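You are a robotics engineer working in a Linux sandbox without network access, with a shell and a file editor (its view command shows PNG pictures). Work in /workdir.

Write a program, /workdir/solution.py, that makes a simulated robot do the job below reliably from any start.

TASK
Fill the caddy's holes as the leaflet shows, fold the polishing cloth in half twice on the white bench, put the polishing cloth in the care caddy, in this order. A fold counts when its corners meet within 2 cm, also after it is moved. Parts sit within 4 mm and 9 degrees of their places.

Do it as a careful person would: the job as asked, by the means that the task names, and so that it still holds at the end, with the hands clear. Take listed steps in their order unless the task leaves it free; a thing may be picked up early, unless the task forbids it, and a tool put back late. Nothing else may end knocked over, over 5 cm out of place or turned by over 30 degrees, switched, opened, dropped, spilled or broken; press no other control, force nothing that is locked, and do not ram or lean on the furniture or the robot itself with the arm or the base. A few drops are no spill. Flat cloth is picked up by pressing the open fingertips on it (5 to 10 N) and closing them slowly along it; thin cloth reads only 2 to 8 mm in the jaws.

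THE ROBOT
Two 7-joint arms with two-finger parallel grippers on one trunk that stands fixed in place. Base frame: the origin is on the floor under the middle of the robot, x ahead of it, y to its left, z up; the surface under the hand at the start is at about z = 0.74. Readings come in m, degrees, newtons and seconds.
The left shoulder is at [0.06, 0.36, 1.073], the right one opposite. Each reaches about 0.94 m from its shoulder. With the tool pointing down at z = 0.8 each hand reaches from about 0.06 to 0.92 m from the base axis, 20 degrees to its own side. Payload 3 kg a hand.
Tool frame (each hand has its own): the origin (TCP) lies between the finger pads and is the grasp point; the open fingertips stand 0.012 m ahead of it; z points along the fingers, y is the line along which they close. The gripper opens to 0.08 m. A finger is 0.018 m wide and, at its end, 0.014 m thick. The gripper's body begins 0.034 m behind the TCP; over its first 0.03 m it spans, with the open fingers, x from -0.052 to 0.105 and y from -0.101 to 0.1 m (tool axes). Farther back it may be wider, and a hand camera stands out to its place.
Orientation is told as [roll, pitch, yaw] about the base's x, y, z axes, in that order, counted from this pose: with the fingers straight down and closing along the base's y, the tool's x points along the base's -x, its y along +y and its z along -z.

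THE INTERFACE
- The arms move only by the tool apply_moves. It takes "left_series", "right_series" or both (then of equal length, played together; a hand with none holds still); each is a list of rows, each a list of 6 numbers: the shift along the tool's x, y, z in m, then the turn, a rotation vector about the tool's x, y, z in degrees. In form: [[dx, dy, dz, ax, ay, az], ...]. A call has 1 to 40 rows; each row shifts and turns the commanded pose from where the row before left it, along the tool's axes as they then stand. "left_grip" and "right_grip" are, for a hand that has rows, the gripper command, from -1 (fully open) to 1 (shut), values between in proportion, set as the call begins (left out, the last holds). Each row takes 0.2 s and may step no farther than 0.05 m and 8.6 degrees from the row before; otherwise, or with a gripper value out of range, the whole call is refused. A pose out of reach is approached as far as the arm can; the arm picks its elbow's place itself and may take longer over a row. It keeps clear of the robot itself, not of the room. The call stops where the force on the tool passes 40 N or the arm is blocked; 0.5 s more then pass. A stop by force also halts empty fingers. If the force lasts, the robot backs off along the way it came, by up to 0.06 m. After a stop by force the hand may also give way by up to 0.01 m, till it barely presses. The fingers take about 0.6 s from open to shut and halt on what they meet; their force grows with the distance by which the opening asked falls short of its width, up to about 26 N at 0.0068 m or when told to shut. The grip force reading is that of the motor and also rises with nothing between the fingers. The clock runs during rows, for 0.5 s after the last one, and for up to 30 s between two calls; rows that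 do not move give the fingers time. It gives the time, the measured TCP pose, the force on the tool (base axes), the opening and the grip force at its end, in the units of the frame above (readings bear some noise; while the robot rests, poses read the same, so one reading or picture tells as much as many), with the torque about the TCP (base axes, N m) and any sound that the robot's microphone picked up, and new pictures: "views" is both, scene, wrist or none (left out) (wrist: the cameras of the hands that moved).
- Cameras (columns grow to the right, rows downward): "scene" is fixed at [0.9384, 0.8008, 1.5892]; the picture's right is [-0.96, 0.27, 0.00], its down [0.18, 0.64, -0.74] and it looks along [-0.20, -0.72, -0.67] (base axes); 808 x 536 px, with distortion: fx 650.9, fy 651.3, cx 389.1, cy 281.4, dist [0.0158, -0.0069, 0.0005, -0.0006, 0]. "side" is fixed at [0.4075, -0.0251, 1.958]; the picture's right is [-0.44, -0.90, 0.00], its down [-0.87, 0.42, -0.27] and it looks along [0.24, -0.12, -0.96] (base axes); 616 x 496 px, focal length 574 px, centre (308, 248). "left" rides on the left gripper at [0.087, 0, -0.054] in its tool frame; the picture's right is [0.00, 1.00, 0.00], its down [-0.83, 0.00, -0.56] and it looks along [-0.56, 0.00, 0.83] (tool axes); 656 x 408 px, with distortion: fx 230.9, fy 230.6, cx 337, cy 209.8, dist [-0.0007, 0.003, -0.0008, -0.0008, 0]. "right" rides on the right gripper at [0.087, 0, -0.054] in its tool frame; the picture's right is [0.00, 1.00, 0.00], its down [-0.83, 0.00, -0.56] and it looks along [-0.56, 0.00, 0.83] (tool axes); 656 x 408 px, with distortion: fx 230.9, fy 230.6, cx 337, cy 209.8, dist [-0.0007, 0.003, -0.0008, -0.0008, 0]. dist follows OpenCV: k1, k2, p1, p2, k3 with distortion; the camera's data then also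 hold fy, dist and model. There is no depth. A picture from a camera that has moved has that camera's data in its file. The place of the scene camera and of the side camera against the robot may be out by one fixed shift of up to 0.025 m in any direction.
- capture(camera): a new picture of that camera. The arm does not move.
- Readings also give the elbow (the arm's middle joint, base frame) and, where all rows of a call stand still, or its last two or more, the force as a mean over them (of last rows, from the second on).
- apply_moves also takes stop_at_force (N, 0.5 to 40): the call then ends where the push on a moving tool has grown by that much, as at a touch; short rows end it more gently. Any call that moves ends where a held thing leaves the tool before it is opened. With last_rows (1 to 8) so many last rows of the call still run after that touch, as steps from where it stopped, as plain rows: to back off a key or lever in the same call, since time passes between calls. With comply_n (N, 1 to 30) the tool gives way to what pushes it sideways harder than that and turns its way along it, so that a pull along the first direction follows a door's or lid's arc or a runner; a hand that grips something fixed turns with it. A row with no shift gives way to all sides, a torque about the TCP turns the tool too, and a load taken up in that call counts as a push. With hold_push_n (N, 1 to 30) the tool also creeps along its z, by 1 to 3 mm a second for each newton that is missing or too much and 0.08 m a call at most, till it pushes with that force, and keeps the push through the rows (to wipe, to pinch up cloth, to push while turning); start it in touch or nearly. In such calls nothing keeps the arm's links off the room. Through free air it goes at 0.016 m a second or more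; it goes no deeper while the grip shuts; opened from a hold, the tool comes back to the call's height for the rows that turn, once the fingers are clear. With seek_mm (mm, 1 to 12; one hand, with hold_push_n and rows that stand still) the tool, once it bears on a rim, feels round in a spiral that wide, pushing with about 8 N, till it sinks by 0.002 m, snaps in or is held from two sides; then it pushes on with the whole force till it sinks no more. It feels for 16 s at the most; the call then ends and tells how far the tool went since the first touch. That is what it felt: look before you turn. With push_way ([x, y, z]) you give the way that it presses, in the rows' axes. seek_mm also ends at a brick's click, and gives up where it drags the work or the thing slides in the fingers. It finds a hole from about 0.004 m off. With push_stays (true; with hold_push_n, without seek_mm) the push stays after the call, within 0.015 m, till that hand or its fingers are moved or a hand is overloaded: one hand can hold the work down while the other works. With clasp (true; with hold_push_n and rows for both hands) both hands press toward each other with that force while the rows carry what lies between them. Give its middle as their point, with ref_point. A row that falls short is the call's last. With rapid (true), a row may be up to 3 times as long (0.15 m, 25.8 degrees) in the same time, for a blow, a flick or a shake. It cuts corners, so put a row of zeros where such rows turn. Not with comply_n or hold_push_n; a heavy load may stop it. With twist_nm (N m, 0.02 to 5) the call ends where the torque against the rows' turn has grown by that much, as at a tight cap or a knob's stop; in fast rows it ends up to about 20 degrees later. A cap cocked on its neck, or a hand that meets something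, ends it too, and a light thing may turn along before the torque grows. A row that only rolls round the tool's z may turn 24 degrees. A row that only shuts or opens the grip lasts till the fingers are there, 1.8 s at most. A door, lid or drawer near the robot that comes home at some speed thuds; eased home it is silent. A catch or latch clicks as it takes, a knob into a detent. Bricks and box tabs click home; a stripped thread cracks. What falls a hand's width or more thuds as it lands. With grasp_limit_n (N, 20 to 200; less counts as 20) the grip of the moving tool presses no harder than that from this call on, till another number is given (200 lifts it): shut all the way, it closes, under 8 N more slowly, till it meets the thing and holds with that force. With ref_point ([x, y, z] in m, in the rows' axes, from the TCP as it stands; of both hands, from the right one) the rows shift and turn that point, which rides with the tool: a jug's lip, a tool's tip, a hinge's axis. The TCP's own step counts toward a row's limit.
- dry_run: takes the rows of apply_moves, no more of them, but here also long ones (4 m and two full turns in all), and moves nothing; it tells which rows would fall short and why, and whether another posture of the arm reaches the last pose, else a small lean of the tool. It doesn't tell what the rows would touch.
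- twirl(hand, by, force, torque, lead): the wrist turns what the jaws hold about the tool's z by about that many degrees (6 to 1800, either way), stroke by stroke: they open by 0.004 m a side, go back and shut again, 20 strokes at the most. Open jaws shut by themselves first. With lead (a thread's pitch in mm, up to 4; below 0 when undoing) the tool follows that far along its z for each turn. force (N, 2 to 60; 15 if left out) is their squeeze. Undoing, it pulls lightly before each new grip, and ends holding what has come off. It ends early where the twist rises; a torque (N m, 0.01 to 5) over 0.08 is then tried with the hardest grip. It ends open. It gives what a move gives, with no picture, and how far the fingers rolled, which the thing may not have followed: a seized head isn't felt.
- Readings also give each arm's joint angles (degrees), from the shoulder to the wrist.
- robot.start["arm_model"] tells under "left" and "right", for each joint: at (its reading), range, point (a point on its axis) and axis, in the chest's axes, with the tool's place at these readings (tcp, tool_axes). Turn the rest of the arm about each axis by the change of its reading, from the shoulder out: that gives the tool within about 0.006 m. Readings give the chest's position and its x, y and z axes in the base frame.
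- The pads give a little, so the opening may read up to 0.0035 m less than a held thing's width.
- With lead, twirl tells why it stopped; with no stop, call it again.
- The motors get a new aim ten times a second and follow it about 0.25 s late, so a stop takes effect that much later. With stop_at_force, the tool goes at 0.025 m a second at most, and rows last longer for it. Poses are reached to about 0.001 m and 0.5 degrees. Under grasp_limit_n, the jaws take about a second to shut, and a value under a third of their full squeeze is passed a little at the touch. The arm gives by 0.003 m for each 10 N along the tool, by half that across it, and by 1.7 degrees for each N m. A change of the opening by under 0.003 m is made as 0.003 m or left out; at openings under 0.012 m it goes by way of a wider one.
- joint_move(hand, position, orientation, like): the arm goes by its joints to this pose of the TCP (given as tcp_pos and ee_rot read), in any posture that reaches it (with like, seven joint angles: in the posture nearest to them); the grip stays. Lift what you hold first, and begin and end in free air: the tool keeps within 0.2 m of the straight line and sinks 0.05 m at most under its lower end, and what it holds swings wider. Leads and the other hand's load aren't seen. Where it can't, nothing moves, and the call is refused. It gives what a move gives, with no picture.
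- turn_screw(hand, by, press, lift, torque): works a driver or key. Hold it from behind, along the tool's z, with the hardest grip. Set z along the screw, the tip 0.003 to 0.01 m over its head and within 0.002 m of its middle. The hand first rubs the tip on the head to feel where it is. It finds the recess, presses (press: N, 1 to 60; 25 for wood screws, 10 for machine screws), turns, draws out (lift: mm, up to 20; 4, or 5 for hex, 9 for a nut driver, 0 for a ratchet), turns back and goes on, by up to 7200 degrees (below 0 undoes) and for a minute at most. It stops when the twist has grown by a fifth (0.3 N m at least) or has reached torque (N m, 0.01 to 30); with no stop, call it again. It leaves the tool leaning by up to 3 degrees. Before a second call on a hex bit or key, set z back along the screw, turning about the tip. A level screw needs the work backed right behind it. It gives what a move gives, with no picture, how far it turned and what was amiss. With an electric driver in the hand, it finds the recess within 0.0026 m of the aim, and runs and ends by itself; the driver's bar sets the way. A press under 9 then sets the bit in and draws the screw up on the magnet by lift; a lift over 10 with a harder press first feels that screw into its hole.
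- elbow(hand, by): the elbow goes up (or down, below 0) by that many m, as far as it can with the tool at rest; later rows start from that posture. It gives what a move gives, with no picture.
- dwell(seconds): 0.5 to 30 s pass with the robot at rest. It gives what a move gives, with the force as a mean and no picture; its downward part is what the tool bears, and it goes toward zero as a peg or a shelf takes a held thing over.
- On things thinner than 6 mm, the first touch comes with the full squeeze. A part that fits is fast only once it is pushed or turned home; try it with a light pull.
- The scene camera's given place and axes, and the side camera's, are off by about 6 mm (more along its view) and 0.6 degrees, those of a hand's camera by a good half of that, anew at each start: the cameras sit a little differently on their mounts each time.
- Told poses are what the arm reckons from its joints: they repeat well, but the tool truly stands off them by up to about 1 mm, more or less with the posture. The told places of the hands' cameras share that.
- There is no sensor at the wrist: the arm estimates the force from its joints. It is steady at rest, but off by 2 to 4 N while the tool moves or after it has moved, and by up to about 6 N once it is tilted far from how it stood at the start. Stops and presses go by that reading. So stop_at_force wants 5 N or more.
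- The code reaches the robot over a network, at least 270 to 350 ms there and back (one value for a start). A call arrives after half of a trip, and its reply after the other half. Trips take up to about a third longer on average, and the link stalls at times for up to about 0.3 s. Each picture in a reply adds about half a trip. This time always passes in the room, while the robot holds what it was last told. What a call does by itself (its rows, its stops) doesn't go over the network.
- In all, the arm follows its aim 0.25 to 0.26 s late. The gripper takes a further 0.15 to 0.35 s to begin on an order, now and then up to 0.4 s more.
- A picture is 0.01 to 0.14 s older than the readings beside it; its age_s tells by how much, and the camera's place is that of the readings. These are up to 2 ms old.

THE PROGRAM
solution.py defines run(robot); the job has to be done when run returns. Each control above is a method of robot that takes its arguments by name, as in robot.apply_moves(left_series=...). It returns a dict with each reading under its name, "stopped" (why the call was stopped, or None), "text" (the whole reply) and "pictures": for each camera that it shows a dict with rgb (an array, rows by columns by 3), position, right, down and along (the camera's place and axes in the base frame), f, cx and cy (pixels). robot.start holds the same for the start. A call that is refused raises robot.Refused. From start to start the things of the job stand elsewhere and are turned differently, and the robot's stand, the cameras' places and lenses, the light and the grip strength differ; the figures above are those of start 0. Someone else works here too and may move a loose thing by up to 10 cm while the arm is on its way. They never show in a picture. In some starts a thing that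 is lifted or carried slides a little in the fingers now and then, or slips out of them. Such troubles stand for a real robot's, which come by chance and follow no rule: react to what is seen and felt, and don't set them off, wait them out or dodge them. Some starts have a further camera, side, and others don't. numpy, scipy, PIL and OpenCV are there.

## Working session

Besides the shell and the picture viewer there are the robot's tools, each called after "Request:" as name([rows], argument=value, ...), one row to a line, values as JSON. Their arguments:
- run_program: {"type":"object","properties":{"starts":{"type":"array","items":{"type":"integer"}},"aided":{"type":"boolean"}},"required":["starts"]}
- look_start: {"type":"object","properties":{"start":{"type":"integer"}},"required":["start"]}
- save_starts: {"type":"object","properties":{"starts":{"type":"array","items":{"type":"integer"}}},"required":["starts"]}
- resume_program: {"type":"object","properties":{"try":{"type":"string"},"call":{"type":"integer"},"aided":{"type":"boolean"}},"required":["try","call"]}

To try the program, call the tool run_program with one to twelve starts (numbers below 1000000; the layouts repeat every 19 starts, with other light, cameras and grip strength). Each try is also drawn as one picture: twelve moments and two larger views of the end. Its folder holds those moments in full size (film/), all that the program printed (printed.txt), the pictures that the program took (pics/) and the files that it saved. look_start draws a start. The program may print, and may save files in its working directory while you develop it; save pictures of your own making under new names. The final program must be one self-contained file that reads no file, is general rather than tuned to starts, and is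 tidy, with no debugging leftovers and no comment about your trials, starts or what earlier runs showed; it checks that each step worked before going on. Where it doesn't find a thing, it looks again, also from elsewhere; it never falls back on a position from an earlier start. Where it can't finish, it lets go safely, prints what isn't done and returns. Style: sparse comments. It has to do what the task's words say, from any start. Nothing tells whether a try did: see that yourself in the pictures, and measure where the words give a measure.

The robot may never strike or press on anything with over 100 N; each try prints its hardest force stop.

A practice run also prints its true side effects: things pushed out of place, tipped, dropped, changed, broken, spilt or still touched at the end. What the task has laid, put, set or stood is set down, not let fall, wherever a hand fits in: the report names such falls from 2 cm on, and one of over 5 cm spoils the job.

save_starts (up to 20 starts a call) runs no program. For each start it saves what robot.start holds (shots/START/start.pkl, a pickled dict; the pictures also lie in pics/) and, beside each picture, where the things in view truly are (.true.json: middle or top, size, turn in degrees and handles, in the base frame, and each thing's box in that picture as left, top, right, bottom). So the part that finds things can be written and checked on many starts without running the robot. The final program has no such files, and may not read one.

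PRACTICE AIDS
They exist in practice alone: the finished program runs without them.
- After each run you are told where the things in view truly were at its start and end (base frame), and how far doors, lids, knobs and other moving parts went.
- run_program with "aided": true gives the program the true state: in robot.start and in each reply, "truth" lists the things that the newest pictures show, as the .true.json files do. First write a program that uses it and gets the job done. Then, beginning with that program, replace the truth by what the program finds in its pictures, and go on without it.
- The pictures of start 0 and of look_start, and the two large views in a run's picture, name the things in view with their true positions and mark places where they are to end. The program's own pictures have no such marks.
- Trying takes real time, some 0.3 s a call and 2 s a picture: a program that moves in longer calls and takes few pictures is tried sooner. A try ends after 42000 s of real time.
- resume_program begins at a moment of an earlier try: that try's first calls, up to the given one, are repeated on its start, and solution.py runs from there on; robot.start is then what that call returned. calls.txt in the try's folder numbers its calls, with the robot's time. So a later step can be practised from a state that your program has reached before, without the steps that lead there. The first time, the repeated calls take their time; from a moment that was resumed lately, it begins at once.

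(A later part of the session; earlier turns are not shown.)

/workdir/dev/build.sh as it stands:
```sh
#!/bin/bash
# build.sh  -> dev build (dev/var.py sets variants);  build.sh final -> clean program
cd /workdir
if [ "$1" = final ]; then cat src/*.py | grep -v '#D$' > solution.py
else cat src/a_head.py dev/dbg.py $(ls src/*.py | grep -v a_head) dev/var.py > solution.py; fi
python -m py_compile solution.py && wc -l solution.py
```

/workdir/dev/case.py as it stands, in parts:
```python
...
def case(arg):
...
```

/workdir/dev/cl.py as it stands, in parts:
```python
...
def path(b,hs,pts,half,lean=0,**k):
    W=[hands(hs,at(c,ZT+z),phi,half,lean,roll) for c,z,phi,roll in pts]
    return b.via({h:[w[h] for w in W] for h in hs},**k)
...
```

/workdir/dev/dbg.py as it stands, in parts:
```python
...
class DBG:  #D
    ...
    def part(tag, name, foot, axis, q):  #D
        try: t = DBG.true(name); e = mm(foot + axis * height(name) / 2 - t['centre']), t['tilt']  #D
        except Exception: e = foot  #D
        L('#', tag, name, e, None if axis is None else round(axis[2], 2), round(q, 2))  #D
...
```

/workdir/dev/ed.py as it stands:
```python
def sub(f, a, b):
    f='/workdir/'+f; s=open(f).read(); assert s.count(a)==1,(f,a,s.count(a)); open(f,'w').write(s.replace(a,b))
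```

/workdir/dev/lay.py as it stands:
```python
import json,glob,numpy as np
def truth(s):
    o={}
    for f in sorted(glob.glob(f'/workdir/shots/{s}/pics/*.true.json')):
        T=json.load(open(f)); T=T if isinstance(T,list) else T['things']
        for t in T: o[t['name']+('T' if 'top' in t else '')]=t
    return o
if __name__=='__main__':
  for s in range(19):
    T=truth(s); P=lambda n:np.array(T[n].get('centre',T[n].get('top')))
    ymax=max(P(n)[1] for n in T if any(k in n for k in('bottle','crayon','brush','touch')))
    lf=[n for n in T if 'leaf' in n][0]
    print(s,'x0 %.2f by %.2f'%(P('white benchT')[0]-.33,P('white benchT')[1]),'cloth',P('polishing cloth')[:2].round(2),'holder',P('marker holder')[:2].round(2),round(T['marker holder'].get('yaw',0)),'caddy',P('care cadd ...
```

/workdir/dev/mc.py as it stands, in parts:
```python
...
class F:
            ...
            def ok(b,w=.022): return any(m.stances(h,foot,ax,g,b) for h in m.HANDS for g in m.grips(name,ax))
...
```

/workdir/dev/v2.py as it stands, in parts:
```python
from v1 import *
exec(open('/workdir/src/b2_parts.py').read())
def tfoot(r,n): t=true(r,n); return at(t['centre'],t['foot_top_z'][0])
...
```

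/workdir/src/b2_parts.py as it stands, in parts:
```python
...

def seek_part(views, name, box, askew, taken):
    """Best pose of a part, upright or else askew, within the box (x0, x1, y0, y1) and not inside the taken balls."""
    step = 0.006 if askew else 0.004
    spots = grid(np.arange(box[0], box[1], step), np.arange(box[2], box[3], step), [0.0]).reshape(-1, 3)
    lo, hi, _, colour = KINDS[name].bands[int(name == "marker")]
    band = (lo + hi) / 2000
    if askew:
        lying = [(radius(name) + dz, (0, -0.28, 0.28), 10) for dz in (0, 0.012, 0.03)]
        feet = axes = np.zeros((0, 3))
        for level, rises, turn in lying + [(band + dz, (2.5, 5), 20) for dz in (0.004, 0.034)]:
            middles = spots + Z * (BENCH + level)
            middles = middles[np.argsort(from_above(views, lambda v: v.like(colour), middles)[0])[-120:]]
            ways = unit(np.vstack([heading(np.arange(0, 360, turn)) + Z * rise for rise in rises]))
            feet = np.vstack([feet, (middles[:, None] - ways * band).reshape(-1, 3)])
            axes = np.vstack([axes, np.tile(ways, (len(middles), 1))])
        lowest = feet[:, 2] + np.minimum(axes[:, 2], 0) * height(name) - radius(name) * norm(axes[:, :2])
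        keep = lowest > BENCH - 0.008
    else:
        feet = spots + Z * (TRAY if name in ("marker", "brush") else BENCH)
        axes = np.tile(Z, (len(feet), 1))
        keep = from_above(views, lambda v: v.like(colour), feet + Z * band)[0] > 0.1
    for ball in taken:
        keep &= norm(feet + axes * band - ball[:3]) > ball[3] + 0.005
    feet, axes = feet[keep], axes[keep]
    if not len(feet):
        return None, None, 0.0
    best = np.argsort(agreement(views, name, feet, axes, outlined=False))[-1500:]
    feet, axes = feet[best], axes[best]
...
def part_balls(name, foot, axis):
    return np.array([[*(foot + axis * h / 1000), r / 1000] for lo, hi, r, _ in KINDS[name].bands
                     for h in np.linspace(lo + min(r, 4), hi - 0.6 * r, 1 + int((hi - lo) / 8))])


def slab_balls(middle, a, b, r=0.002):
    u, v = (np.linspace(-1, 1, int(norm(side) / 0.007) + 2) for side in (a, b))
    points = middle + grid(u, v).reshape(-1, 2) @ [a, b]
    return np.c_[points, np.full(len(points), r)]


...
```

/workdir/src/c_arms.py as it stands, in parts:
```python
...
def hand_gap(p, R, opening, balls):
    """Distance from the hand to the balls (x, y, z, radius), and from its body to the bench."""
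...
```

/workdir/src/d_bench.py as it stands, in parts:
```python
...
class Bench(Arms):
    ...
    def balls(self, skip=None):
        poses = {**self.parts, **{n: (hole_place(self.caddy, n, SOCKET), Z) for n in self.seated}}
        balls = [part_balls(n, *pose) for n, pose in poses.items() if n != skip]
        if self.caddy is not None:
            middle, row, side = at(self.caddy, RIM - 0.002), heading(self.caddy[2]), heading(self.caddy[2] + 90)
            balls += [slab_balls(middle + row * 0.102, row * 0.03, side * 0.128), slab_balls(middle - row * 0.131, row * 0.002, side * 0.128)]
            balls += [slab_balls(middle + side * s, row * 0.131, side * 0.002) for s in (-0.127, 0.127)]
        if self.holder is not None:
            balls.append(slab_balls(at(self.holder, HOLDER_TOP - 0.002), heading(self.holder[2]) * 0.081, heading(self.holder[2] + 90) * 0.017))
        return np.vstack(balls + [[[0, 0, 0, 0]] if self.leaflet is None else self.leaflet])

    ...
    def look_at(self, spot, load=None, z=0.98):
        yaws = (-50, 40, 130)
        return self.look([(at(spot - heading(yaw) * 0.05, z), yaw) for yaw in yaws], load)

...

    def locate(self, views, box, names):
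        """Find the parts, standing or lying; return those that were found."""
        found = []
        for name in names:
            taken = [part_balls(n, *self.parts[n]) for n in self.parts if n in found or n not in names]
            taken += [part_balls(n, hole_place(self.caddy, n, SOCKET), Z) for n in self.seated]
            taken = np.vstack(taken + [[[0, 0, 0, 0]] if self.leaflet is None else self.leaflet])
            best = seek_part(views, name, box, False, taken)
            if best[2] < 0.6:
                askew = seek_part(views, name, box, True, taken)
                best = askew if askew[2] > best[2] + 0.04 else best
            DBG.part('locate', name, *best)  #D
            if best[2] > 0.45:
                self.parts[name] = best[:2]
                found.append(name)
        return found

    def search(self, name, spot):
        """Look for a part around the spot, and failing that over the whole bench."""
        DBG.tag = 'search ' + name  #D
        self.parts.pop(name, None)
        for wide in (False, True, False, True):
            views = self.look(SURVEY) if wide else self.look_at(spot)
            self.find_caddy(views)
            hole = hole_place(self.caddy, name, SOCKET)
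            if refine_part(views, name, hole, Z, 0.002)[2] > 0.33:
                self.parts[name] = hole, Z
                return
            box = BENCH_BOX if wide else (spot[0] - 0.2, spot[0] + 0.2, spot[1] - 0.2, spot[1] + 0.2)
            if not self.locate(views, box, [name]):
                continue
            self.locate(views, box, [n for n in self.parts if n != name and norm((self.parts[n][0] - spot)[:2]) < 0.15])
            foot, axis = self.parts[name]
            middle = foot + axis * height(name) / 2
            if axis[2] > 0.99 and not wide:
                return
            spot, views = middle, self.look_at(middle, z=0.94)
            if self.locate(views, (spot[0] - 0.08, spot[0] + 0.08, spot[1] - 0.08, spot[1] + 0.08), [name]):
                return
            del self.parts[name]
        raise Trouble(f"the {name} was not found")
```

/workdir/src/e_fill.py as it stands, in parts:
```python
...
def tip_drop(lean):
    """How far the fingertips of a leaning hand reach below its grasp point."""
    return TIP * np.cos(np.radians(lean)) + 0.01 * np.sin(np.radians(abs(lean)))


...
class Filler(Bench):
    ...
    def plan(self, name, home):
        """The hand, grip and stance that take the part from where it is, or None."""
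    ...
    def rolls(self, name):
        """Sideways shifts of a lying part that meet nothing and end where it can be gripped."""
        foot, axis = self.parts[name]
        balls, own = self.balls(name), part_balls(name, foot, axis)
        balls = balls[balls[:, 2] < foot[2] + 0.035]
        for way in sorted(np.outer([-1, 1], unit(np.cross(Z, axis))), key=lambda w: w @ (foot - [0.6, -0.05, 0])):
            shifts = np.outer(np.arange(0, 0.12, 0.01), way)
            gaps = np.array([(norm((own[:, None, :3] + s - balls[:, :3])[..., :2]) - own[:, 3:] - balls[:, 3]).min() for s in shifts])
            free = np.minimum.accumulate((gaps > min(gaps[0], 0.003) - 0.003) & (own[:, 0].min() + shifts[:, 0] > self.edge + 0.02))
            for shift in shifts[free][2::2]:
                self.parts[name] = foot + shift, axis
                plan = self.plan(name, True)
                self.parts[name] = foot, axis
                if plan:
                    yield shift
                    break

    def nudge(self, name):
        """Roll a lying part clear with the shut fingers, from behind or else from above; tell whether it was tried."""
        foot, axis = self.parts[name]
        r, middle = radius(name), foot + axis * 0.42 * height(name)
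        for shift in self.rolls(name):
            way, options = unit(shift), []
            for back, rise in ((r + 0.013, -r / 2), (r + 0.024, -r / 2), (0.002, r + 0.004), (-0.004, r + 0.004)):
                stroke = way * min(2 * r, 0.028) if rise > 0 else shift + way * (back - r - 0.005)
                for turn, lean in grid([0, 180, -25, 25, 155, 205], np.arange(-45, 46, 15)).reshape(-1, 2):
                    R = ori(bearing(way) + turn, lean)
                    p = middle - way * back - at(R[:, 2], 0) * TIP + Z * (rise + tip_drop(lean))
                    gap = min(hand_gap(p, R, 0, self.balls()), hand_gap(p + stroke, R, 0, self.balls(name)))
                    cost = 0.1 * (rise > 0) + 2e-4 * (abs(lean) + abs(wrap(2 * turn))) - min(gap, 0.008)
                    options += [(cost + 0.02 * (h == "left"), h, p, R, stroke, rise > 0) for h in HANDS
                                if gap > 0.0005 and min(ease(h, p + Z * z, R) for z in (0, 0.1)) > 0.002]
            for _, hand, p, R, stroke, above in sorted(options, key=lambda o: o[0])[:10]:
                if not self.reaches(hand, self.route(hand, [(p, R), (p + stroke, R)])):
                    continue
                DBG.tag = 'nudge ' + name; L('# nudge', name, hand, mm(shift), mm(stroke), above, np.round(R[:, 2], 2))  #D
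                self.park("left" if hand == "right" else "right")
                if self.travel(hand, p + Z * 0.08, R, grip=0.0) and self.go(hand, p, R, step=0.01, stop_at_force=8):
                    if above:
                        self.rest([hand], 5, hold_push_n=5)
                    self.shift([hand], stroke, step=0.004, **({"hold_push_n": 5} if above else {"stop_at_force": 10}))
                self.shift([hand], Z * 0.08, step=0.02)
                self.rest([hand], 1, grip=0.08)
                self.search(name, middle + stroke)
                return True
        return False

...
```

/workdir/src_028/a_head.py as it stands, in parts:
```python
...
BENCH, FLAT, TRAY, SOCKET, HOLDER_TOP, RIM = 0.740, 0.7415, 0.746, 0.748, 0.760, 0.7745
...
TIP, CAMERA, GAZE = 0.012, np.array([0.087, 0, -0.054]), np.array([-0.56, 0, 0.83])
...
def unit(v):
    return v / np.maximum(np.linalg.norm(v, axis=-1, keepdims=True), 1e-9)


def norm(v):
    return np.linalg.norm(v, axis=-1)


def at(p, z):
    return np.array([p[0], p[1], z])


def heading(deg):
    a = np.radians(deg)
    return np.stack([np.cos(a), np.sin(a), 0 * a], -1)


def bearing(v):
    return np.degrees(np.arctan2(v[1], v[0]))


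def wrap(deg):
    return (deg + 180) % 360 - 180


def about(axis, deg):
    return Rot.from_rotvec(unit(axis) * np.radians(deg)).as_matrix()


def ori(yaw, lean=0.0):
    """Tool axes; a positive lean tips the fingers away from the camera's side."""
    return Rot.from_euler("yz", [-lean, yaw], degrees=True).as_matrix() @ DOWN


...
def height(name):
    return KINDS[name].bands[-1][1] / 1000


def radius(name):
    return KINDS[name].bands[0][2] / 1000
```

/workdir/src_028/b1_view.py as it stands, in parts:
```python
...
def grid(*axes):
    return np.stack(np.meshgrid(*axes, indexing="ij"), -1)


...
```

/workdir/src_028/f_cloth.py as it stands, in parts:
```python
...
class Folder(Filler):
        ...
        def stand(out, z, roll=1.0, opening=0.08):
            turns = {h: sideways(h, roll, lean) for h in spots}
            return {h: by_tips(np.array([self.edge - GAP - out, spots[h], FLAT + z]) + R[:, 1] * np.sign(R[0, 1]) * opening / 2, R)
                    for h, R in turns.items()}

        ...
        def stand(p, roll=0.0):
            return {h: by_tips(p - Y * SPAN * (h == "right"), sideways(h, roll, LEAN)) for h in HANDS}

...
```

```bash
cd /workdir && cp -r src src_029 && cat > dev/var.py <<'E'


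PARTS, CLOTH, DROP = True, True, {}
VAR = [{}]
E
PYTHONPATH=dev python - <<'E'
from ed import sub
# walls as walls
sub('src/d_bench.py','''        if self.caddy is not None:
            middle, row, side = at(self.caddy, RIM - 0.002), heading(self.caddy[2]), heading(self.caddy[2] + 90)
''','''        for depth in (0.002, 0.014, 0.026) if self.caddy is not None else ():
            middle, row, side = at(self.caddy, RIM - depth), heading(self.caddy[2]), heading(self.caddy[2] + 90)
''')
sub('src/d_bench.py','''        if self.holder is not None:
            balls.append(slab_balls(at(self.holder, HOLDER_TOP - 0.002),''','''        for depth in (0.002, 0.012) if self.holder is not None else ():
            balls.append(slab_balls(at(self.holder, HOLDER_TOP - depth),''')
# floors
sub('src/b2_parts.py','''def seek_part(views, name, box, askew, taken):
    """Best pose of a part, upright or else askew, within the box (x0, x1, y0, y1) and not inside the taken balls."""
    step = 0.006 if askew else 0.004
    spots = grid(np.arange(box[0], box[1], step), np.arange(box[2], box[3], step), [0.0]).reshape(-1, 3)
''','''def seek_part(views, name, box, askew, taken, floors):
    """Best pose of a part, upright or else askew, within the box (x0, x1, y0, y1) and not inside the taken balls.

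    floors: gives the places above or below some spots where the part could stand.
    """
    step = 0.006 if askew else 0.004
    spots = grid(np.arange(box[0], box[1], step), np.arange(box[2], box[3], step), [0.0]).reshape(-1, 3)
''')
sub('src/b2_parts.py','''        feet = spots + Z * (TRAY if name in ("marker", "brush") else BENCH)
''','''        feet = floors(name, spots)
''')
sub('src/d_bench.py','''    def locate(self, views, box, names):
        """Find the parts, standing or lying; return those that were found."""
        found = []
''','''    def floors(self, name, spots):
        inside = (abs((spots - at(self.caddy, 0)) @ about(Z, self.caddy[2])) < 0.13).all(1)
        if name in ("marker", "brush"):
            return np.vstack([spots + Z * TRAY, spots[~inside & (self.holder is not None)] + Z * BENCH])
        return spots + Z * np.where(inside, TRAY, BENCH)[:, None]

    def locate(self, views, box, names, least=0.45):
        """Find the parts, standing or lying; return those that were found."""
        found = []
''')
sub('src/d_bench.py','''            best = seek_part(views, name, box, False, taken)
            if best[2] < 0.6:
                askew = seek_part(views, name, box, True, taken)
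                best = askew if askew[2] > best[2] + 0.04 else best
            DBG.part('locate', name, *best)  #D
            if best[2] > 0.45:
''','''            best = seek_part(views, name, box, False, taken, self.floors)
            if best[2] < 0.6:
                askew = seek_part(views, name, box, True, taken, self.floors)
                DBG.part('  up', name, *best); DBG.part('  askew', name, *askew)  #D
                best = askew if askew[2] > best[2] + 0.04 else best
            DBG.part('locate', name, *best)  #D
            if best[2] > least:
''')
E
dev/build.sh && time python dev/relocate.py 029:1150:oil 029:1141:oil 029:1155:marker 029:1142:oil 029:1154:oil 029:1145:red 029:1147:red 2>&1 | cut -c1-140
```

```text
1537 solution.py
029:1150:oil 11 search oil bottle
    #   up oil bottle ([-101.4, 216.0, 28.0], 90) 1.0 0.33
    #   askew oil bottle ([-0.2, 0.9, 0.3], 90) 0.0 0.45
    # locate oil bottle ([-0.2, 0.9, 0.3], 90) 0.0 0.45
    2.6s
029:1150:oil 17 search oil bottle
    #   up oil bottle ([-99.6, 218.9, 28.0], 90) 1.0 0.31
    #   askew oil bottle ([-2.6, 1.0, 3.3], 90) -0.22 0.46
    # locate oil bottle ([-2.6, 1.0, 3.3], 90) -0.22 0.46
    2.5s
029:1150:oil 20 search oil bottle
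    #   up oil bottle ([-58.4, 132.4, 28.0], 90) 1.0 0.26
    #   askew oil bottle ([0.3, 0.5, -0.3], 90) 0.0 0.42
    # locate oil bottle ([0.3, 0.5, -0.3], 90) 0.0 0.42
    2.6s
029:1141:oil 11 search oil bottle
    #   up oil bottle ([-0.9, -0.7, 0.0], 0) 1.0 0.39
    #   askew oil bottle ([0.9, -3.5, -1.1], 0) 0.99 0.36
    # locate oil bottle ([-0.9, -0.7, 0.0], 0) 1.0 0.39
    2.7s
029:1141:oil 17 search oil bottle
    #   up oil bottle ([-0.5, -0.8, 0.0], 0) 1.0 0.45
    #   askew oil bottle ([-0.7, 0.0, -1.2], 0) 1.0 0.46
    # locate oil bottle ([-0.5, -0.8, 0.0], 0) 1.0 0.45
    2.7s
029:1155:marker 32 search marker
    #   up marker ([241.8, -77.5, 39.0], 90) 1.0 0.34
    #   askew marker ([1.2, 0.3, -0.5], 90) 0.0 0.66
    # locate marker ([1.2, 0.3, -0.5], 90) 0.0 0.66
    2.3s
029:1155:marker 35 search marker
    #   up marker ([140.9, -35.6, 39.0], 90) 1.0 0.34
    #   askew marker ([1.1, 0.3, 0.1], 90) 0.0 0.68
    # locate marker ([1.1, 0.3, 0.1], 90) 0.0 0.68
    2.3s
029:1155:marker 41 search marker
    #   up marker ([-0.1, 0.8, 5.0], 0) 1.0 0.39
    #   askew marker ([152.3, -47.5, -40.7], 0) -0.39 0.49
    # locate marker ([152.3, -47.5, -40.7], 0) -0.39 0.49
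    2.3s
029:1142:oil 11 search oil bottle
    #   up oil bottle ([-22.4, -26.5, 34.0], 90) 1.0 0.26
    #   askew oil bottle ([-0.9, 0.3, -0.0], 90) 0.0 0.69
    # locate oil bottle ([-0.9, 0.3, -0.0], 90) 0.0 0.69
    2.7s
029:1142:oil 14 search oil bottle
    #   up oil bottle ([-20.4, -26.3, 34.0], 90) 1.0 0.29
    #   askew oil bottle ([-0.4, 0.6, -0.0], 90) 0.0 0.67
    # locate oil bottle ([-0.4, 0.6, -0.0], 90) 0.0 0.67
    2.7s
029:1154:oil 11 search oil bottle
    #   up oil bottle ([-142.7, 91.5, 18.0], 77) 1.0 0.29
    #   askew oil bottle ([-0.0, -0.8, 0.5], 77) 0.2 0.55
    # locate oil bottle ([-0.0, -0.8, 0.5], 77) 0.2 0.55
    2.7s
029:1154:oil 14 search oil bottle
    #   up oil bottle ([-144.3, 91.4, 18.0], 77) 1.0 0.29
    #   askew oil bottle ([0.5, -0.4, 0.0], 77) 0.23 0.55
    # locate oil bottle ([0.5, -0.4, 0.0], 77) 0.23 0.55
    2.7s
029:1145:red 121 search red crayon
    #   up red crayon ([-8.9, -1.7, 26.0], 90) 1.0 0.32
    #   askew red crayon ([-1.6, -0.6, 0.0], 90) 0.0 0.74
    # locate red crayon ([-1.6, -0.6, 0.0], 90) 0.0 0.74
    2.2s
029:1145:red 124 search red crayon
    #   up red crayon ([26.8, -156.1, 32.0], 90) 1.0 0.3
    #   askew red crayon ([-1.5, -0.6, 0.0], 90) 0.0 0.63
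    # locate red crayon ([-1.5, -0.6, 0.0], 90) 0.0 0.63
    2.3s
029:1147:red 51 search red crayon
    #   up red crayon ([11.3, -3.4, 26.0], 90) 1.0 0.35
    #   askew red crayon ([0.2, -2.0, 0.1], 90) 0.0 0.75
    # locate red crayon ([0.2, -2.0, 0.1], 90) 0.0 0.75
    2.3s
029:1147:red 54 search red crayon
    #   up red crayon ([3.8, -0.4, 26.0], 90) 1.0 0.3
    #   askew red crayon ([-0.7, -2.0, 3.6], 90) -0.16 0.66
    # locate red crayon ([-0.7, -2.0, 3.6], 90) -0.16 0.66
    2.3s
029:1147:red 57 search red crayon
    #   up red crayon ([7.1, -0.1, 26.0], 90) 1.0 0.39
    #   askew red crayon ([-0.3, -1.3, 0.0], 90) 0.0 0.77
    # locate red crayon ([-0.3, -1.3, 0.0], 90) 0.0 0.77
    2.4s
real	1m19.051s
user	1m18.771s
sys	0m1.545s
```

```bash
cd /workdir && PYTHONPATH=dev python - <<'E'
from ed import sub
sub('src/d_bench.py','''                best = askew if askew[2] > best[2] + 0.04 else best
''','''                # Stains pass for a lying part more easily, except for the oil bottle, which shows faintly against wood.
                best = askew if askew[2] > max(best[2] + 0.04, least + 0.12 * (name != "oil bottle")) else best
''')
sub('src/d_bench.py','''        for wide in (False, True, False, True):
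''','''        for wide, least in ((False, 0.45), (True, 0.45), (False, 0.36), (True, 0.36)):
''')
sub('src/d_bench.py','''            if not self.locate(views, box, [name]):
                continue
''','''            if not self.locate(views, box, [name], least):
                continue
''')
sub('src/d_bench.py','''            if axis[2] > 0.99 and not wide:
                return
            spot, views = middle, self.look_at(middle, z=0.94)
            if self.locate(views, (spot[0] - 0.08, spot[0] + 0.08, spot[1] - 0.08, spot[1] + 0.08), [name]):
                return
''','''            if axis[2] > 0.99 and not wide:
                return
            views = self.look_at(middle, z=0.94)
            if self.locate(views, (middle[0] - 0.08, middle[0] + 0.08, middle[1] - 0.08, middle[1] + 0.08), [name], least - 0.04):
                return
''')
# nudges
sub('src/e_fill.py','''        """Sideways shifts of a lying part that meet nothing and end where it can be gripped."""
        foot, axis = self.parts[name]
        balls, own = self.balls(name), part_balls(name, foot, axis)
        balls = balls[balls[:, 2] < foot[2] + 0.035]
        for way in sorted(np.outer([-1, 1], unit(np.cross(Z, axis))), key=lambda w: w @ (foot - [0.6, -0.05, 0])):
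            shifts = np.outer(np.arange(0, 0.12, 0.01), way)
            gaps = np.array([(norm((own[:, None, :3] + s - balls[:, :3])[..., :2]) - own[:, 3:] - balls[:, 3]).min() for s in shifts])
            free = np.minimum.accumulate((gaps > min(gaps[0], 0.003) - 0.003) & (own[:, 0].min() + shifts[:, 0] > self.edge + 0.02))
            for shift in shifts[free][2::2]:
''','''        """Shifts of a lying part, sideways or else lengthways, that meet nothing and end where it can be gripped."""
        foot, axis = self.parts[name]
        balls, own = self.balls(name), part_balls(name, foot, axis)
        ways = heading(bearing(axis) + np.array([90, -90, 0, 180]))
        for way in sorted(ways, key=lambda w: abs(w @ axis) + w @ (foot - [0.6, -0.05, 0])):
            shifts = np.outer(np.arange(0, 0.12, 0.01), way)
            gaps = np.array([(norm(own[:, None, :3] + s - balls[:, :3]) - own[:, 3:]).min(0) - balls[:, 3] for s in shifts])
            free = (gaps > np.minimum(gaps[0], 0.004) - 0.003).all(1) & (own[:, 0].min() + shifts[:, 0] > self.edge + 0.02)
            for shift in shifts[np.minimum.accumulate(free)][2::2]:
''')
sub('src/e_fill.py','''        """Roll a lying part clear with the shut fingers, from behind or else from above; tell whether it was tried."""
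        foot, axis = self.parts[name]
        r, middle = radius(name), foot + axis * 0.42 * height(name)
        for shift in self.rolls(name):
            way, options = unit(shift), []
            for back, rise in ((r + 0.013, -r / 2), (r + 0.024, -r / 2), (0.002, r + 0.004), (-0.004, r + 0.004)):
                stroke = way * min(2 * r, 0.028) if rise > 0 else shift + way * (back - r - 0.005)
                for turn, lean in grid([0, 180, -25, 25, 155, 205], np.arange(-45, 46, 15)).reshape(-1, 2):
                    R = ori(bearing(way) + turn, lean)
                    p = middle - way * back - at(R[:, 2], 0) * TIP + Z * (rise + tip_drop(lean))
                    gap = min(hand_gap(p, R, 0, self.balls()), hand_gap(p + stroke, R, 0, self.balls(name)))
                    cost = 0.1 * (rise > 0) + 2e-4 * (abs(lean) + abs(wrap(2 * turn))) - min(gap, 0.008)
''','''        """Push a lying part clear with the shut fingers, from behind or else from above; tell whether it was tried."""
        foot, axis = self.parts[name]
        r, middle, around, others = radius(name), foot + axis * 0.42 * height(name), self.balls(), self.balls(name)
        for shift in self.rolls(name):
            way, options, lengthways = unit(shift), [], abs(unit(shift) @ axis) > 0.5
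            rear = foot + axis * height(name) * (way @ axis < 0) if lengthways else middle - way * r
            pushes = [(rear - way * back - Z * r / 2, shift + way * (back - 0.005), False) for back in (0.013, 0.024)]
            pushes += [(middle + way * ahead + Z * (r + 0.004), shift if lengthways else way * min(2 * r, 0.028), True) for ahead in (-0.002, 0.004)]
            for tips, stroke, above in pushes:
                for turn, lean in grid([0, 180, -25, 25, 155, 205, -90, 90], np.arange(-45, 46, 15)).reshape(-1, 2):
                    R = ori(bearing(way) + turn, lean)
                    p = tips - at(R[:, 2], 0) * TIP + Z * tip_drop(lean)
                    gap = min(hand_gap(p, R, 0, around), hand_gap(p + stroke, R, 0, others))
                    cost = 0.1 * above + 2e-4 * (abs(lean) + abs(wrap(2 * turn))) - min(gap, 0.008)
''')
sub('src/e_fill.py','''(cost + 0.02 * (h == "left"), h, p, R, stroke, rise > 0)''','''(cost + 0.02 * (h == "left"), h, p, R, stroke, above)''')
E
dev/build.sh && time python dev/case.py 029:1150:oi 029:1141:oi 029:1155:ma:2 029:1147:re 029:1140:br 029:1141:re 029:1142:oi 029:1145:re 029:1154:oi 2>&1 | cut -c1-170
```

```text
1540 solution.py
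029:1150:oi 16 [0.55, -0.339, 0.763] 90 local [ 0.017 -0.008] holder [0.464, -0.124, 0.75] [  0.464  -0.124 -18.   ]
    #   up oil bottle ([319.7, 70.9, 28.0], 90) 1.0 0.24
    #   askew oil bottle ([-0.5, 0.9, -1.0], 90) 0.0 0.46
    # locate oil bottle ([-0.5, 0.9, -1.0], 90) 0.0 0.46
    # plan oil bottle right -78 roll 9 61.3 0.023 -0.053 [0.5819 0.03   0.74  ]
    p [ 0.5593 -0.3353  0.7658]
029:1141:oi 16 [0.601, -0.255, 0.797] 0 local [0.021 0.042] holder [0.604, -0.096, 0.75] [ 0.604 -0.096 12.   ]
    #   up oil bottle ([-0.5, -1.3, 0.0], 0) 1.0 0.45
    #   askew oil bottle ([2.4, -1.5, 0.5], 0) 1.0 0.43
    # locate oil bottle ([-0.5, -1.3, 0.0], 0) 1.0 0.45
    # plan oil bottle right 12 roll 0 96.8 0.049 0.049 [ 0.6818 -0.2579  0.748 ]
    p [ 0.6005 -0.2563  0.8428]
029:1155:ma:2 41 [0.613, 0.211, 0.789] 0 local [0.063 0.41 ] holder [0.573, -0.022, 0.75] [ 0.573 -0.022 -4.   ]
    #   up marker ([0.9, -0.3, -1.0], 0) 1.0 0.54
    #   askew marker ([152.3, -47.5, -40.7], 0) -0.39 0.49
    # locate marker ([0.9, -0.3, -1.0], 0) 1.0 0.54
    # plan marker right 12 roll 0 81.8 0.049 0.048 [ 0.6458 -0.1973  0.748 ]
    p [0.6139 0.2107 0.8218]
029:1147:re 54 [0.616, -0.181, 0.75] 90 local [ 0.063 -0.186] holder [0.6, -0.152, 0.75] [ 0.599 -0.16  -6.   ]
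    #   up red crayon ([3.8, -0.4, 26.0], 90) 1.0 0.3
    #   askew red crayon ([-0.7, -2.0, 3.6], 90) -0.16 0.66
    # locate red crayon ([-0.7, -2.0, 3.6], 90) -0.16 0.66
    nudge False
029:1140:br 44 [0.744, -0.259, 0.769] 70 local [ 0.032 -0.105] holder [0.571, -0.075, 0.75] [ 0.571 -0.075 -9.   ]
    #   up brush ([0.7, 5.6, 28.2], 70) 1.0 0.24
    #   askew brush ([-0.6, -1.0, 0.6], 70) 0.35 0.59
    # locate brush ([-0.6, -1.0, 0.6], 70) 0.35 0.59
    # plan brush right -56 roll 0 44.0 0.041 0.021 [ 0.6824 -0.1809  0.748 ]
    # nudge brush right [-19.5, 4.6, 0.0] [-13.4, 3.2, 0.0] True [ 0.25 -0.06 -0.97]
    nudge True
029:1141:re 46 [0.583, -0.14, 0.75] 90 local [-0.003  0.156] holder [0.604, -0.095, 0.75] [ 0.604 -0.096 12.   ]
    #   up red crayon ([-6.8, -1.8, 26.0], 90) 1.0 0.31
    #   askew red crayon ([-0.9, -0.5, 0.1], 90) 0.0 0.66
    # locate red crayon ([-0.9, -0.5, 0.1], 90) 0.0 0.66
    nudge False
029:1142:oi 14 [0.789, -0.252, 0.757] 90 local [0.223 0.005] holder [0.502, -0.064, 0.75] [ 0.502 -0.064  5.   ]
    #   up oil bottle ([-20.4, -26.3, 34.0], 90) 1.0 0.29
    #   askew oil bottle ([-0.4, 0.6, -0.0], 90) 0.0 0.67
    # locate oil bottle ([-0.4, 0.6, -0.0], 90) 0.0 0.67
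    # plan oil bottle right 88 roll -17 21.8 0.025 -0.161 [0.6672 0.1333 0.757 ]
    # nudge oil bottle right [49.9, -33.3, -0.0] [23.3, -15.5, -0.0] True [ 0.26 -0.04 -0.97]
    nudge True
029:1145:re 124 [0.694, -0.119, 0.75] 90 local [0.077 0.157] holder [0.57, -0.067, 0.75] [  0.57   -0.067 -14.   ]
    #   up red crayon ([8.8, -3.6, 26.0], 90) 1.0 0.28
    #   askew red crayon ([-1.5, -0.6, 0.0], 90) 0.0 0.63
    # locate red crayon ([-1.5, -0.6, 0.0], 90) 0.0 0.63
    # plan red crayon right 88 roll 9 16.6 0.019 -0.151 [0.6158 0.1333 0.75  ]
    nudge False
029:1154:oi 14 [0.694, -0.168, 0.773] 77 local [0.05  0.092] holder [0.567, -0.066, 0.75] [ 0.567 -0.066 10.   ]
    #   up oil bottle ([-1.0, 10.4, 24.0], 77) 1.0 0.26
    #   askew oil bottle ([0.5, -0.4, 0.0], 77) 0.23 0.55
    # locate oil bottle ([0.5, -0.4, 0.0], 77) 0.23 0.55
    # plan oil bottle right -78 roll -17 61.9 0.03 -0.053 [0.6507 0.15   0.74  ]
    # nudge oil bottle right [-8.7, -39.0, 0.0] [-8.7, -39.0, 0.0] True [ 0.11  0.49 -0.87]
    nudge True
real	1m9.439s
user	1m10.535s
sys	0m0.999s
```

View /workdir/v/case.png

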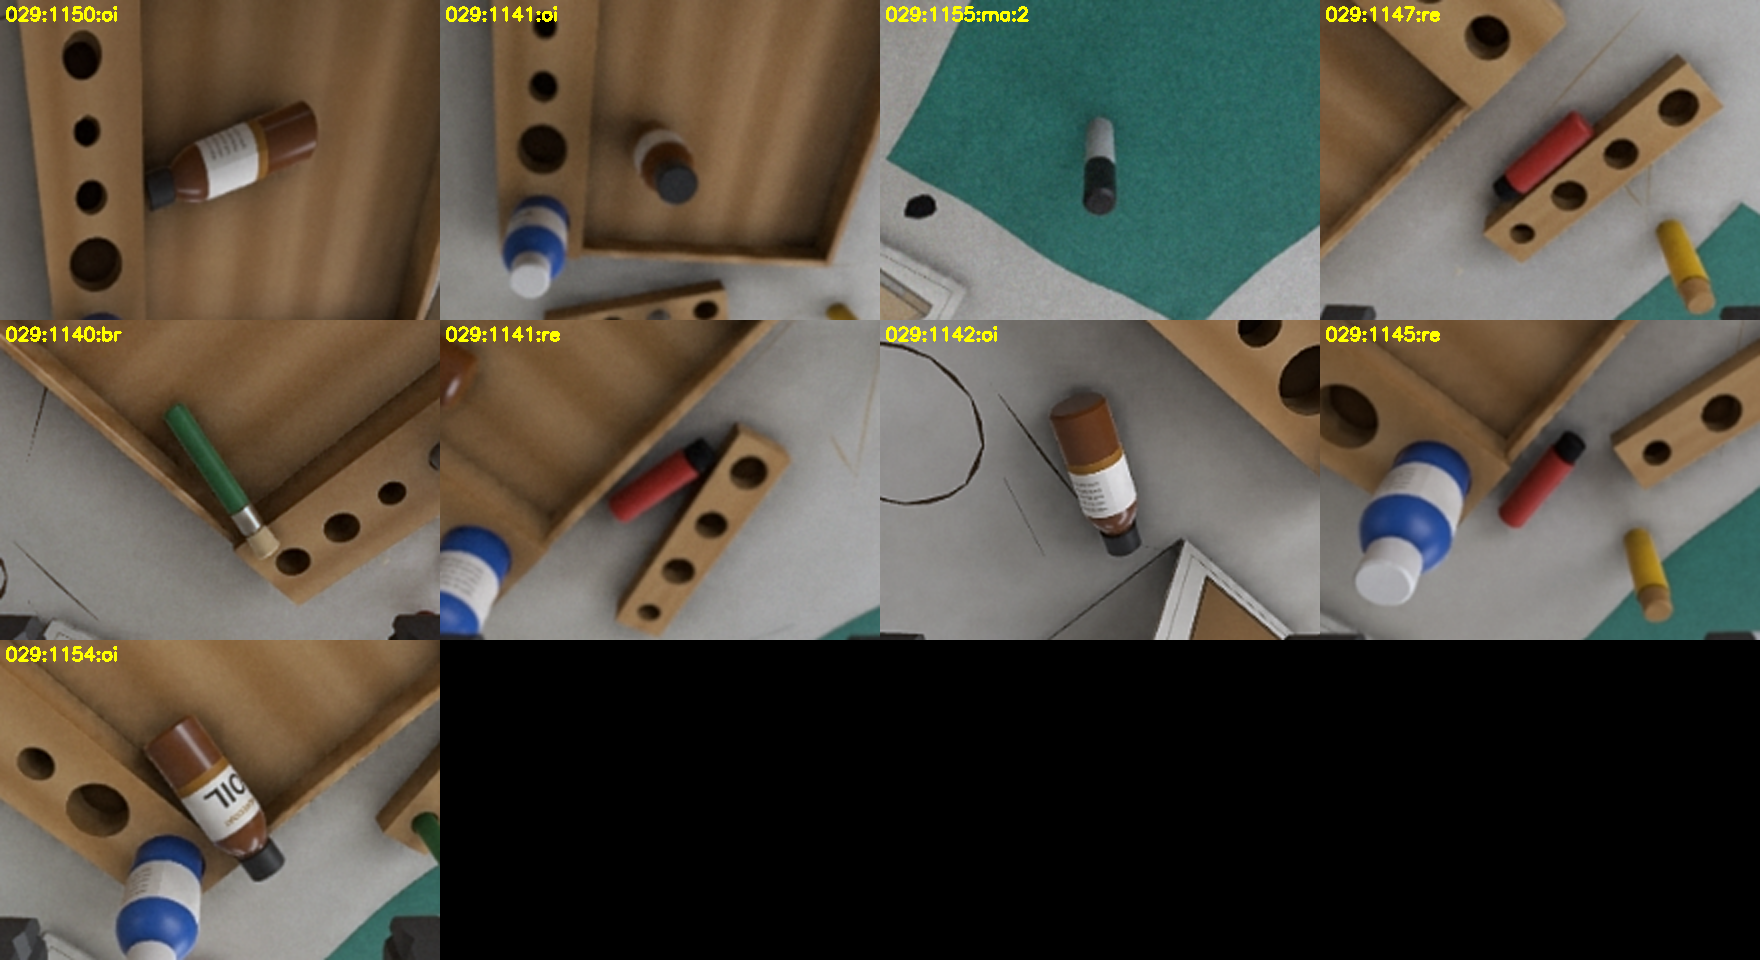

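```bash
cd /workdir && cat > dev/why.py <<'E'
import sys; sys.path.insert(0,'/workdir/dev')
from case import *
for arg in sys.argv[1:]:
    j,name,V=case(arg); foot,axis=j.parts[name]; print(foot,axis, 'edge',j.edge, j.seated, {k:v[0].round(3) for k,v in j.parts.items()})
    balls,own=j.balls(name),m.part_balls(name,foot,axis); norm=m.norm
    for way in m.heading(m.bearing(axis)+np.array([90,-90,0,180])):
        shifts=np.outer(np.arange(0,0.16,0.01),way)
        gaps=np.array([(norm(own[:,None,:3]+s-balls[:,:3])-own[:,3:]).min(0)-balls[:,3] for s in shifts])
        free=(gaps>np.minimum(gaps[0],0.004)-0.003).all(1)
        print(way.round(2),(gaps.min(1)*1000).round().astype(int),free.astype(int))
        m.L=lambda *a:None; ok=[]
        for s in shifts[::2]:
            j.parts[name]=foot+s,axis; ok.append(int(bool(j.plan(name,True))))
        j.parts[name]=foot,axis; print('   plans',ok)
E
python dev/why.py 029:1147:re 029:1141:re 029:1145:re 2>&1 | cut -c1-220; cat dev/mc.py | head -40
```

```text
029:1147:re 54 [0.616, -0.181, 0.75] 90 local [ 0.063 -0.186] holder [0.6, -0.152, 0.75] [ 0.599 -0.16  -6.   ]
    #   up red crayon ([3.8, -0.4, 26.0], 90) 1.0 0.3
    #   askew red crayon ([-0.7, -2.0, 3.6], 90) -0.16 0.66
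    # locate red crayon ([-0.7, -2.0, 3.6], 90) -0.16 0.66
[ 0.58   -0.1798  0.7595] [ 0.9821 -0.0912 -0.165 ] edge 0.45896988871757427 ['oil bottle', 'marker', 'brush'] {'yellow crayon': array([ 0.605, -0.071,  0.74 ]), 'red crayon': array([ 0.58, -0.18,  0.76])}
[0.09 1.   0.  ] [ -7  -6  -8  -9 -10  -1   9  19  11   1  -9 -17 -10   0  10  20] [1 0 0 0 0 0 1 1 1 0 0 0 0 0 1 1]
   plans [0, 0, 0, 0, 1, 1, 1, 1]
[-0.09 -1.   -0.  ] [-7  3 12 13  3 -6 -9 -9 -8 -5 -7 -9 -7 -5 -7 -9] [1 1 1 1 1 0 0 0 0 0 0 0 0 0 0 0]
   plans [0, 0, 0, 1, 0, 1, 1, 1]
[ 1.   -0.09 -0.  ] [-7 -7 -8 -7 -8 -7 -8 -7 -8 -8 -5  4 14 24 34 44] [1 0 0 0 0 0 0 0 0 0 0 1 1 1 1 1]
   plans [0, 0, 0, 0, 1, 1, 1, 1]
[-1.    0.09  0.  ] [-7 -7 -7 -6 -7 -6 -7 -6 -6 -6 -6 -5 -4 -5  1 10] [1 0 0 0 0 0 0 0 0 0 0 0 0 0 0 1]
   plans [0, 0, 0, 0, 0, 1, 1, 1]
029:1141:re 46 [0.583, -0.14, 0.75] 90 local [-0.003  0.156] holder [0.604, -0.095, 0.75] [ 0.604 -0.096 12.   ]
    #   up red crayon ([-6.8, -1.8, 26.0], 90) 1.0 0.31
    #   askew red crayon ([-0.9, -0.5, 0.1], 90) 0.0 0.66
    # locate red crayon ([-0.9, -0.5, 0.1], 90) 0.0 0.66
[ 0.6173 -0.1483  0.7501] [-0.9762  0.2167  0.    ] edge 0.3607617106953262 ['polish bottle', 'marker', 'brush'] {'yellow crayon': array([ 0.415, -0.097,  0.74 ]), 'red crayon': array([ 0.617, -0.148,  0.75 ])}
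[-0.22 -0.98  0.  ] [ 0  1 -8 -9 -5  5 14 23 33 43 49 50 52 53 55 57] [1 0 0 0 0 1 1 1 1 1 1 1 1 1 1 1]
   plans [0, 1, 1, 0, 1, 1, 1, 1]
[0.22 0.98 0.  ] [ 0 -8 -8 -9 -9 -9 -9 -9 -6  2 10 19 28 37 46 56] [1 0 0 0 0 0 0 0 0 1 1 1 1 1 1 1]
   plans [0, 0, 0, 0, 0, 1, 1, 1]
[-0.98  0.22  0.  ] [  0  -5  -6  -8 -10  -9 -10  -8 -10  -8   1   9   4  -5 -12 -11] [1 0 0 0 0 0 0 0 0 0 0 1 1 0 0 0]
   plans [0, 0, 0, 0, 1, 1, 1, 0]
[ 0.98 -0.22  0.  ] [ 0  4  6  5  4  2  0 -1 -3 -5 -5 -7 -7 -7 -7 -6] [1 1 1 1 1 1 0 0 0 0 0 0 0 0 0 0]
   plans [0, 0, 0, 0, 0, 0, 0, 0]
029:1145:re 124 [0.694, -0.119, 0.75] 90 local [0.077 0.157] holder [0.57, -0.067, 0.75] [  0.57   -0.067 -14.   ]
    #   up red crayon ([8.8, -3.6, 26.0], 90) 1.0 0.28
    #   askew red crayon ([-1.5, -0.6, 0.0], 90) 0.0 0.63
    # locate red crayon ([-1.5, -0.6, 0.0], 90) 0.0 0.63
[ 0.7285 -0.1176  0.75  ] [-0.9984 -0.0568  0.    ] edge 0.4607598611014707 ['polish bottle', 'marker'] {'yellow crayon': array([ 0.691, -0.034,  0.74 ]), 'red crayon': array([ 0.728, -0.118,  0.75 ])}
[ 0.06 -1.   -0.  ] [ 15   5  -5 -10 -12 -21 -28 -20 -10  -6  -9 -10  -9  -7 -10 -13] [1 1 0 0 0 0 0 0 0 0 0 0 0 0 0 0]
   plans [0, 0, 0, 0, 0, 0, 0, 0]
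[-0.06  1.   -0.  ] [ 15   8   6   2  -1  -4   0  -4 -14 -15  -6   4  14  24  34  44] [1 1 1 1 0 0 0 0 0 0 0 1 1 1 1 1]
   plans [0, 0, 0, 0, 0, 0, 0, 1]
[-1.   -0.06 -0.  ] [15 10  9  7  7  7  7  7  7 10 10  9  8  8  8  7] [1 1 1 1 1 1 1 1 1 1 1 1 1 1 1 1]
   plans [0, 0, 0, 0, 0, 0, 0, 0]
[1.   0.06 0.  ] [15 16 16 17 17 18 18 19 20 21 24 30 30 20 11  3] [1 1 1 1 1 1 1 1 1 1 1 1 1 1 1 1]
   plans [0, 0, 0, 1, 1, 1, 1, 1]
# lying-part planner on random poses: python dev/mc.py N
import sys,pickle,os,numpy as np,importlib.util,collections
sys.path.insert(0,'/workdir/dev')
from lay import truth
sp=importlib.util.spec_from_file_location('s','/workdir/solution.py'); m=importlib.util.module_from_spec(sp); sp.loader.exec_module(m); m.L=lambda *a:m.__dict__.update(last=a)
class F:
    class Refused(Exception): pass
    def __init__(s,n): s.start=pickle.load(open(f'/workdir/shots/{n%19}/start.pkl','rb'))
    def dry_run(s,**k): return {'text':'every row is in reach'}
def job(n,name):
    T=truth(n%19); j=m.Filler(F(n)); f=lambda k:next(t for q,t in T.items() if all(w in q for w in k.split()) and 'centre' in t and ('holder' in k)==('holder' in q))
    j.edge=T['white benchT']['top'][0]-.35; c=T['care caddy']; j.caddy=np.r_[c['centre'][:2],c['yaw']+90]; h=T['marker holder']; j.holder=np.r_[h['centre'][:2],h['yaw']+90]
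    N=list(m.KINDS); j.seated=N[:N.index(name)]; j.parts={k:(np.array(f(k)['centre'])-m.Z*m.height(k)/2,m.Z) for k in N[N.index(name):]}; j.cloth=np.array(T['polishing cloth']['centre']); return j
if __name__=='__main__':
    rng=np.random.default_rng(0); C=collections.Counter()
    for i in range(int(sys.argv[1])):
        name=list(m.KINDS)[i%6]; n=rng.integers(19); j=job(n,name); B=j.balls(name); p0=j.parts[name][0]
        for _ in range(100):
            u=rng.random()**3; c=p0+(m.at(j.caddy,0)-p0)*u+rng.normal(size=3)*.05; ax=m.heading(rng.uniform(0,360)); loc=(c-m.at(j.caddy,0))@m.about(m.Z,j.caddy[2])
            tray=abs(loc[:2]).max()<.13; foot=m.at(c,(m.TRAY if tray else m.BENCH)+m.radius(name))-ax*m.height(name)/2; own=m.part_balls(name,foot,ax); low=B.copy(); low[(low[:,3]==.002),2]=foot[2]
            if c[0]>j.edge+.02 and (m.norm(own[:,None,:3]-low[:,:3])-own[:,3:]-low[:,3]).min()>0: break
        j.parts[name]=(foot,ax)
        try: assert j.plan(name,True); g=m.last[-1]; r='hole' if g[2]==m.SOCKET else 'stand' if g[2]==m.BENCH else 'relay'
        except AssertionError:
            def ok(b,w=.022): return any(m.stances(h,foot,ax,g,b) for h in m.HANDS for g in m.grips(name,ax))
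            flat=B[B[:,3]<=.002]
            r='dest' if ok(B) else 'narrow' if ok(B,.008) else 'parts' if ok(flat,.008) else 'walls' if ok(B[-1:]) else 'reach'
        C[name,'tray' if tray else 'bench',r]+=1
    D=collections.Counter()
    for k,v in C.items(): D[k[1:]]+=v
    print(sorted(D.items()))
```

```bash
cd /workdir && PYTHONPATH=dev python - <<'E'
from ed import sub
sub('src/e_fill.py','''            shifts = np.outer(np.arange(0, 0.12, 0.01), way)
            gaps = np.array([(norm(own[:, None, :3] + s - balls[:, :3]) - own[:, 3:]).min(0) - balls[:, 3] for s in shifts])
            free = (gaps > np.minimum(gaps[0], 0.004) - 0.003).all(1) & (own[:, 0].min() + shifts[:, 0] > self.edge + 0.02)
''','''            shifts = np.outer(np.arange(0, 0.15, 0.01), way)
            gaps = np.array([(norm(own[:, None, :3] + s - balls[:, :3]) - own[:, 3:] - balls[:, 3]).min() for s in shifts])
            free = (gaps > np.clip(gaps[0] - 0.003, -0.007, -0.002)) & (own[:, 0].min() + shifts[:, 0] > self.edge + 0.02)
''')
E
dev/build.sh && time python dev/case.py 029:1147:re:0 029:1140:br 029:1141:re 029:1142:oi 029:1145:re 029:1154:oi 2>&1 | grep -v '#   '| cut -c1-170
```

```text
1540 solution.py
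029:1147:re:0 51 [0.616, -0.181, 0.75] 90 local [ 0.063 -0.186] holder [0.6, -0.152, 0.75] [ 0.599 -0.16  -6.   ]
    # locate red crayon ([0.2, -2.0, 0.1], 90) 0.0 0.75
    nudge False
029:1140:br 44 [0.744, -0.259, 0.769] 70 local [ 0.032 -0.105] holder [0.571, -0.075, 0.75] [ 0.571 -0.075 -9.   ]
    # locate brush ([-0.6, -1.0, 0.6], 70) 0.35 0.59
    # plan brush right -56 roll 0 44.0 0.041 0.021 [ 0.6824 -0.1809  0.748 ]
    # nudge brush right [-19.5, 4.6, 0.0] [-13.4, 3.2, 0.0] True [ 0.25 -0.06 -0.97]
    nudge True
029:1141:re 46 [0.583, -0.14, 0.75] 90 local [-0.003  0.156] holder [0.604, -0.095, 0.75] [ 0.604 -0.096 12.   ]
    # locate red crayon ([-0.9, -0.5, 0.1], 90) 0.0 0.66
    nudge False
029:1142:oi 14 [0.789, -0.252, 0.757] 90 local [0.223 0.005] holder [0.502, -0.064, 0.75] [ 0.502 -0.064  5.   ]
    # locate oil bottle ([-0.4, 0.6, -0.0], 90) 0.0 0.67
    nudge False
029:1145:re 124 [0.694, -0.119, 0.75] 90 local [0.077 0.157] holder [0.57, -0.067, 0.75] [  0.57   -0.067 -14.   ]
    # locate red crayon ([-1.5, -0.6, 0.0], 90) 0.0 0.63
    # plan red crayon right 88 roll 9 16.6 0.019 -0.151 [0.6158 0.1333 0.75  ]
    nudge False
029:1154:oi 14 [0.694, -0.168, 0.773] 77 local [0.05  0.092] holder [0.567, -0.066, 0.75] [ 0.567 -0.066 10.   ]
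    # locate oil bottle ([0.5, -0.4, 0.0], 77) 0.23 0.55
    # plan oil bottle right 88 roll 0 20.4 0.019 -0.162 [0.6257 0.1933 0.757 ]
    # nudge oil bottle right [-19.5, 4.3, 0.0] [-27.3, 6.1, 0.0] True [ 0.25 -0.06 -0.97]
    nudge True
real	0m47.480s
user	0m47.833s
sys	0m0.704s
```

```bash
cd /workdir && PYTHONPATH=dev python - <<'E'
from ed import sub
sub('src/e_fill.py','''            gaps = np.array([(norm(own[:, None, :3] + s - balls[:, :3]) - own[:, 3:] - balls[:, 3]).min() for s in shifts])
            free = (gaps > np.clip(gaps[0] - 0.003, -0.007, -0.002)) & (own[:, 0].min() + shifts[:, 0] > self.edge + 0.02)
''','''            gaps = np.array([(norm(own[:, None, :3] + s - balls[:, :3]) - own[:, 3:]).min(0) - balls[:, 3] for s in shifts])
            free = (gaps > np.minimum(gaps[0], 0) - 0.004).all(1) & (own[:, 0].min() + shifts[:, 0] > self.edge + 0.02)
''')
E
dev/build.sh && time python dev/case.py 029:1147:re:0 029:1140:br 029:1141:re 029:1142:oi 029:1154:oi 2>&1 | grep -v '#   '| cut -c1-170
```

```text
1540 solution.py
029:1147:re:0 51 [0.616, -0.181, 0.75] 90 local [ 0.063 -0.186] holder [0.6, -0.152, 0.75] [ 0.599 -0.16  -6.   ]
    # locate red crayon ([0.2, -2.0, 0.1], 90) 0.0 0.75
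    nudge False
029:1140:br 44 [0.744, -0.259, 0.769] 70 local [ 0.032 -0.105] holder [0.571, -0.075, 0.75] [ 0.571 -0.075 -9.   ]
    # locate brush ([-0.6, -1.0, 0.6], 70) 0.35 0.59
    # plan brush right -56 roll 0 44.0 0.041 0.021 [ 0.6824 -0.1809  0.748 ]
    # nudge brush right [-19.5, 4.6, 0.0] [-13.4, 3.2, 0.0] True [ 0.25 -0.06 -0.97]
    nudge True
029:1141:re 46 [0.583, -0.14, 0.75] 90 local [-0.003  0.156] holder [0.604, -0.095, 0.75] [ 0.604 -0.096 12.   ]
    # locate red crayon ([-0.9, -0.5, 0.1], 90) 0.0 0.66
    nudge False
029:1142:oi 14 [0.789, -0.252, 0.757] 90 local [0.223 0.005] holder [0.502, -0.064, 0.75] [ 0.502 -0.064  5.   ]
    # locate oil bottle ([-0.4, 0.6, -0.0], 90) 0.0 0.67
    # plan oil bottle right 88 roll -17 21.8 0.025 -0.161 [0.6672 0.1333 0.757 ]
    # nudge oil bottle right [49.9, -33.3, -0.0] [23.3, -15.5, -0.0] True [ 0.26 -0.04 -0.97]
    nudge True
029:1154:oi 14 [0.694, -0.168, 0.773] 77 local [0.05  0.092] holder [0.567, -0.066, 0.75] [ 0.567 -0.066 10.   ]
    # locate oil bottle ([0.5, -0.4, 0.0], 77) 0.23 0.55
    # plan oil bottle right -78 roll -17 61.9 0.03 -0.053 [0.6507 0.15   0.74  ]
    # nudge oil bottle right [-8.7, -39.0, 0.0] [-8.7, -39.0, 0.0] True [ 0.11  0.49 -0.87]
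    nudge True
real	0m37.511s
user	0m38.135s
sys	0m0.639s
```

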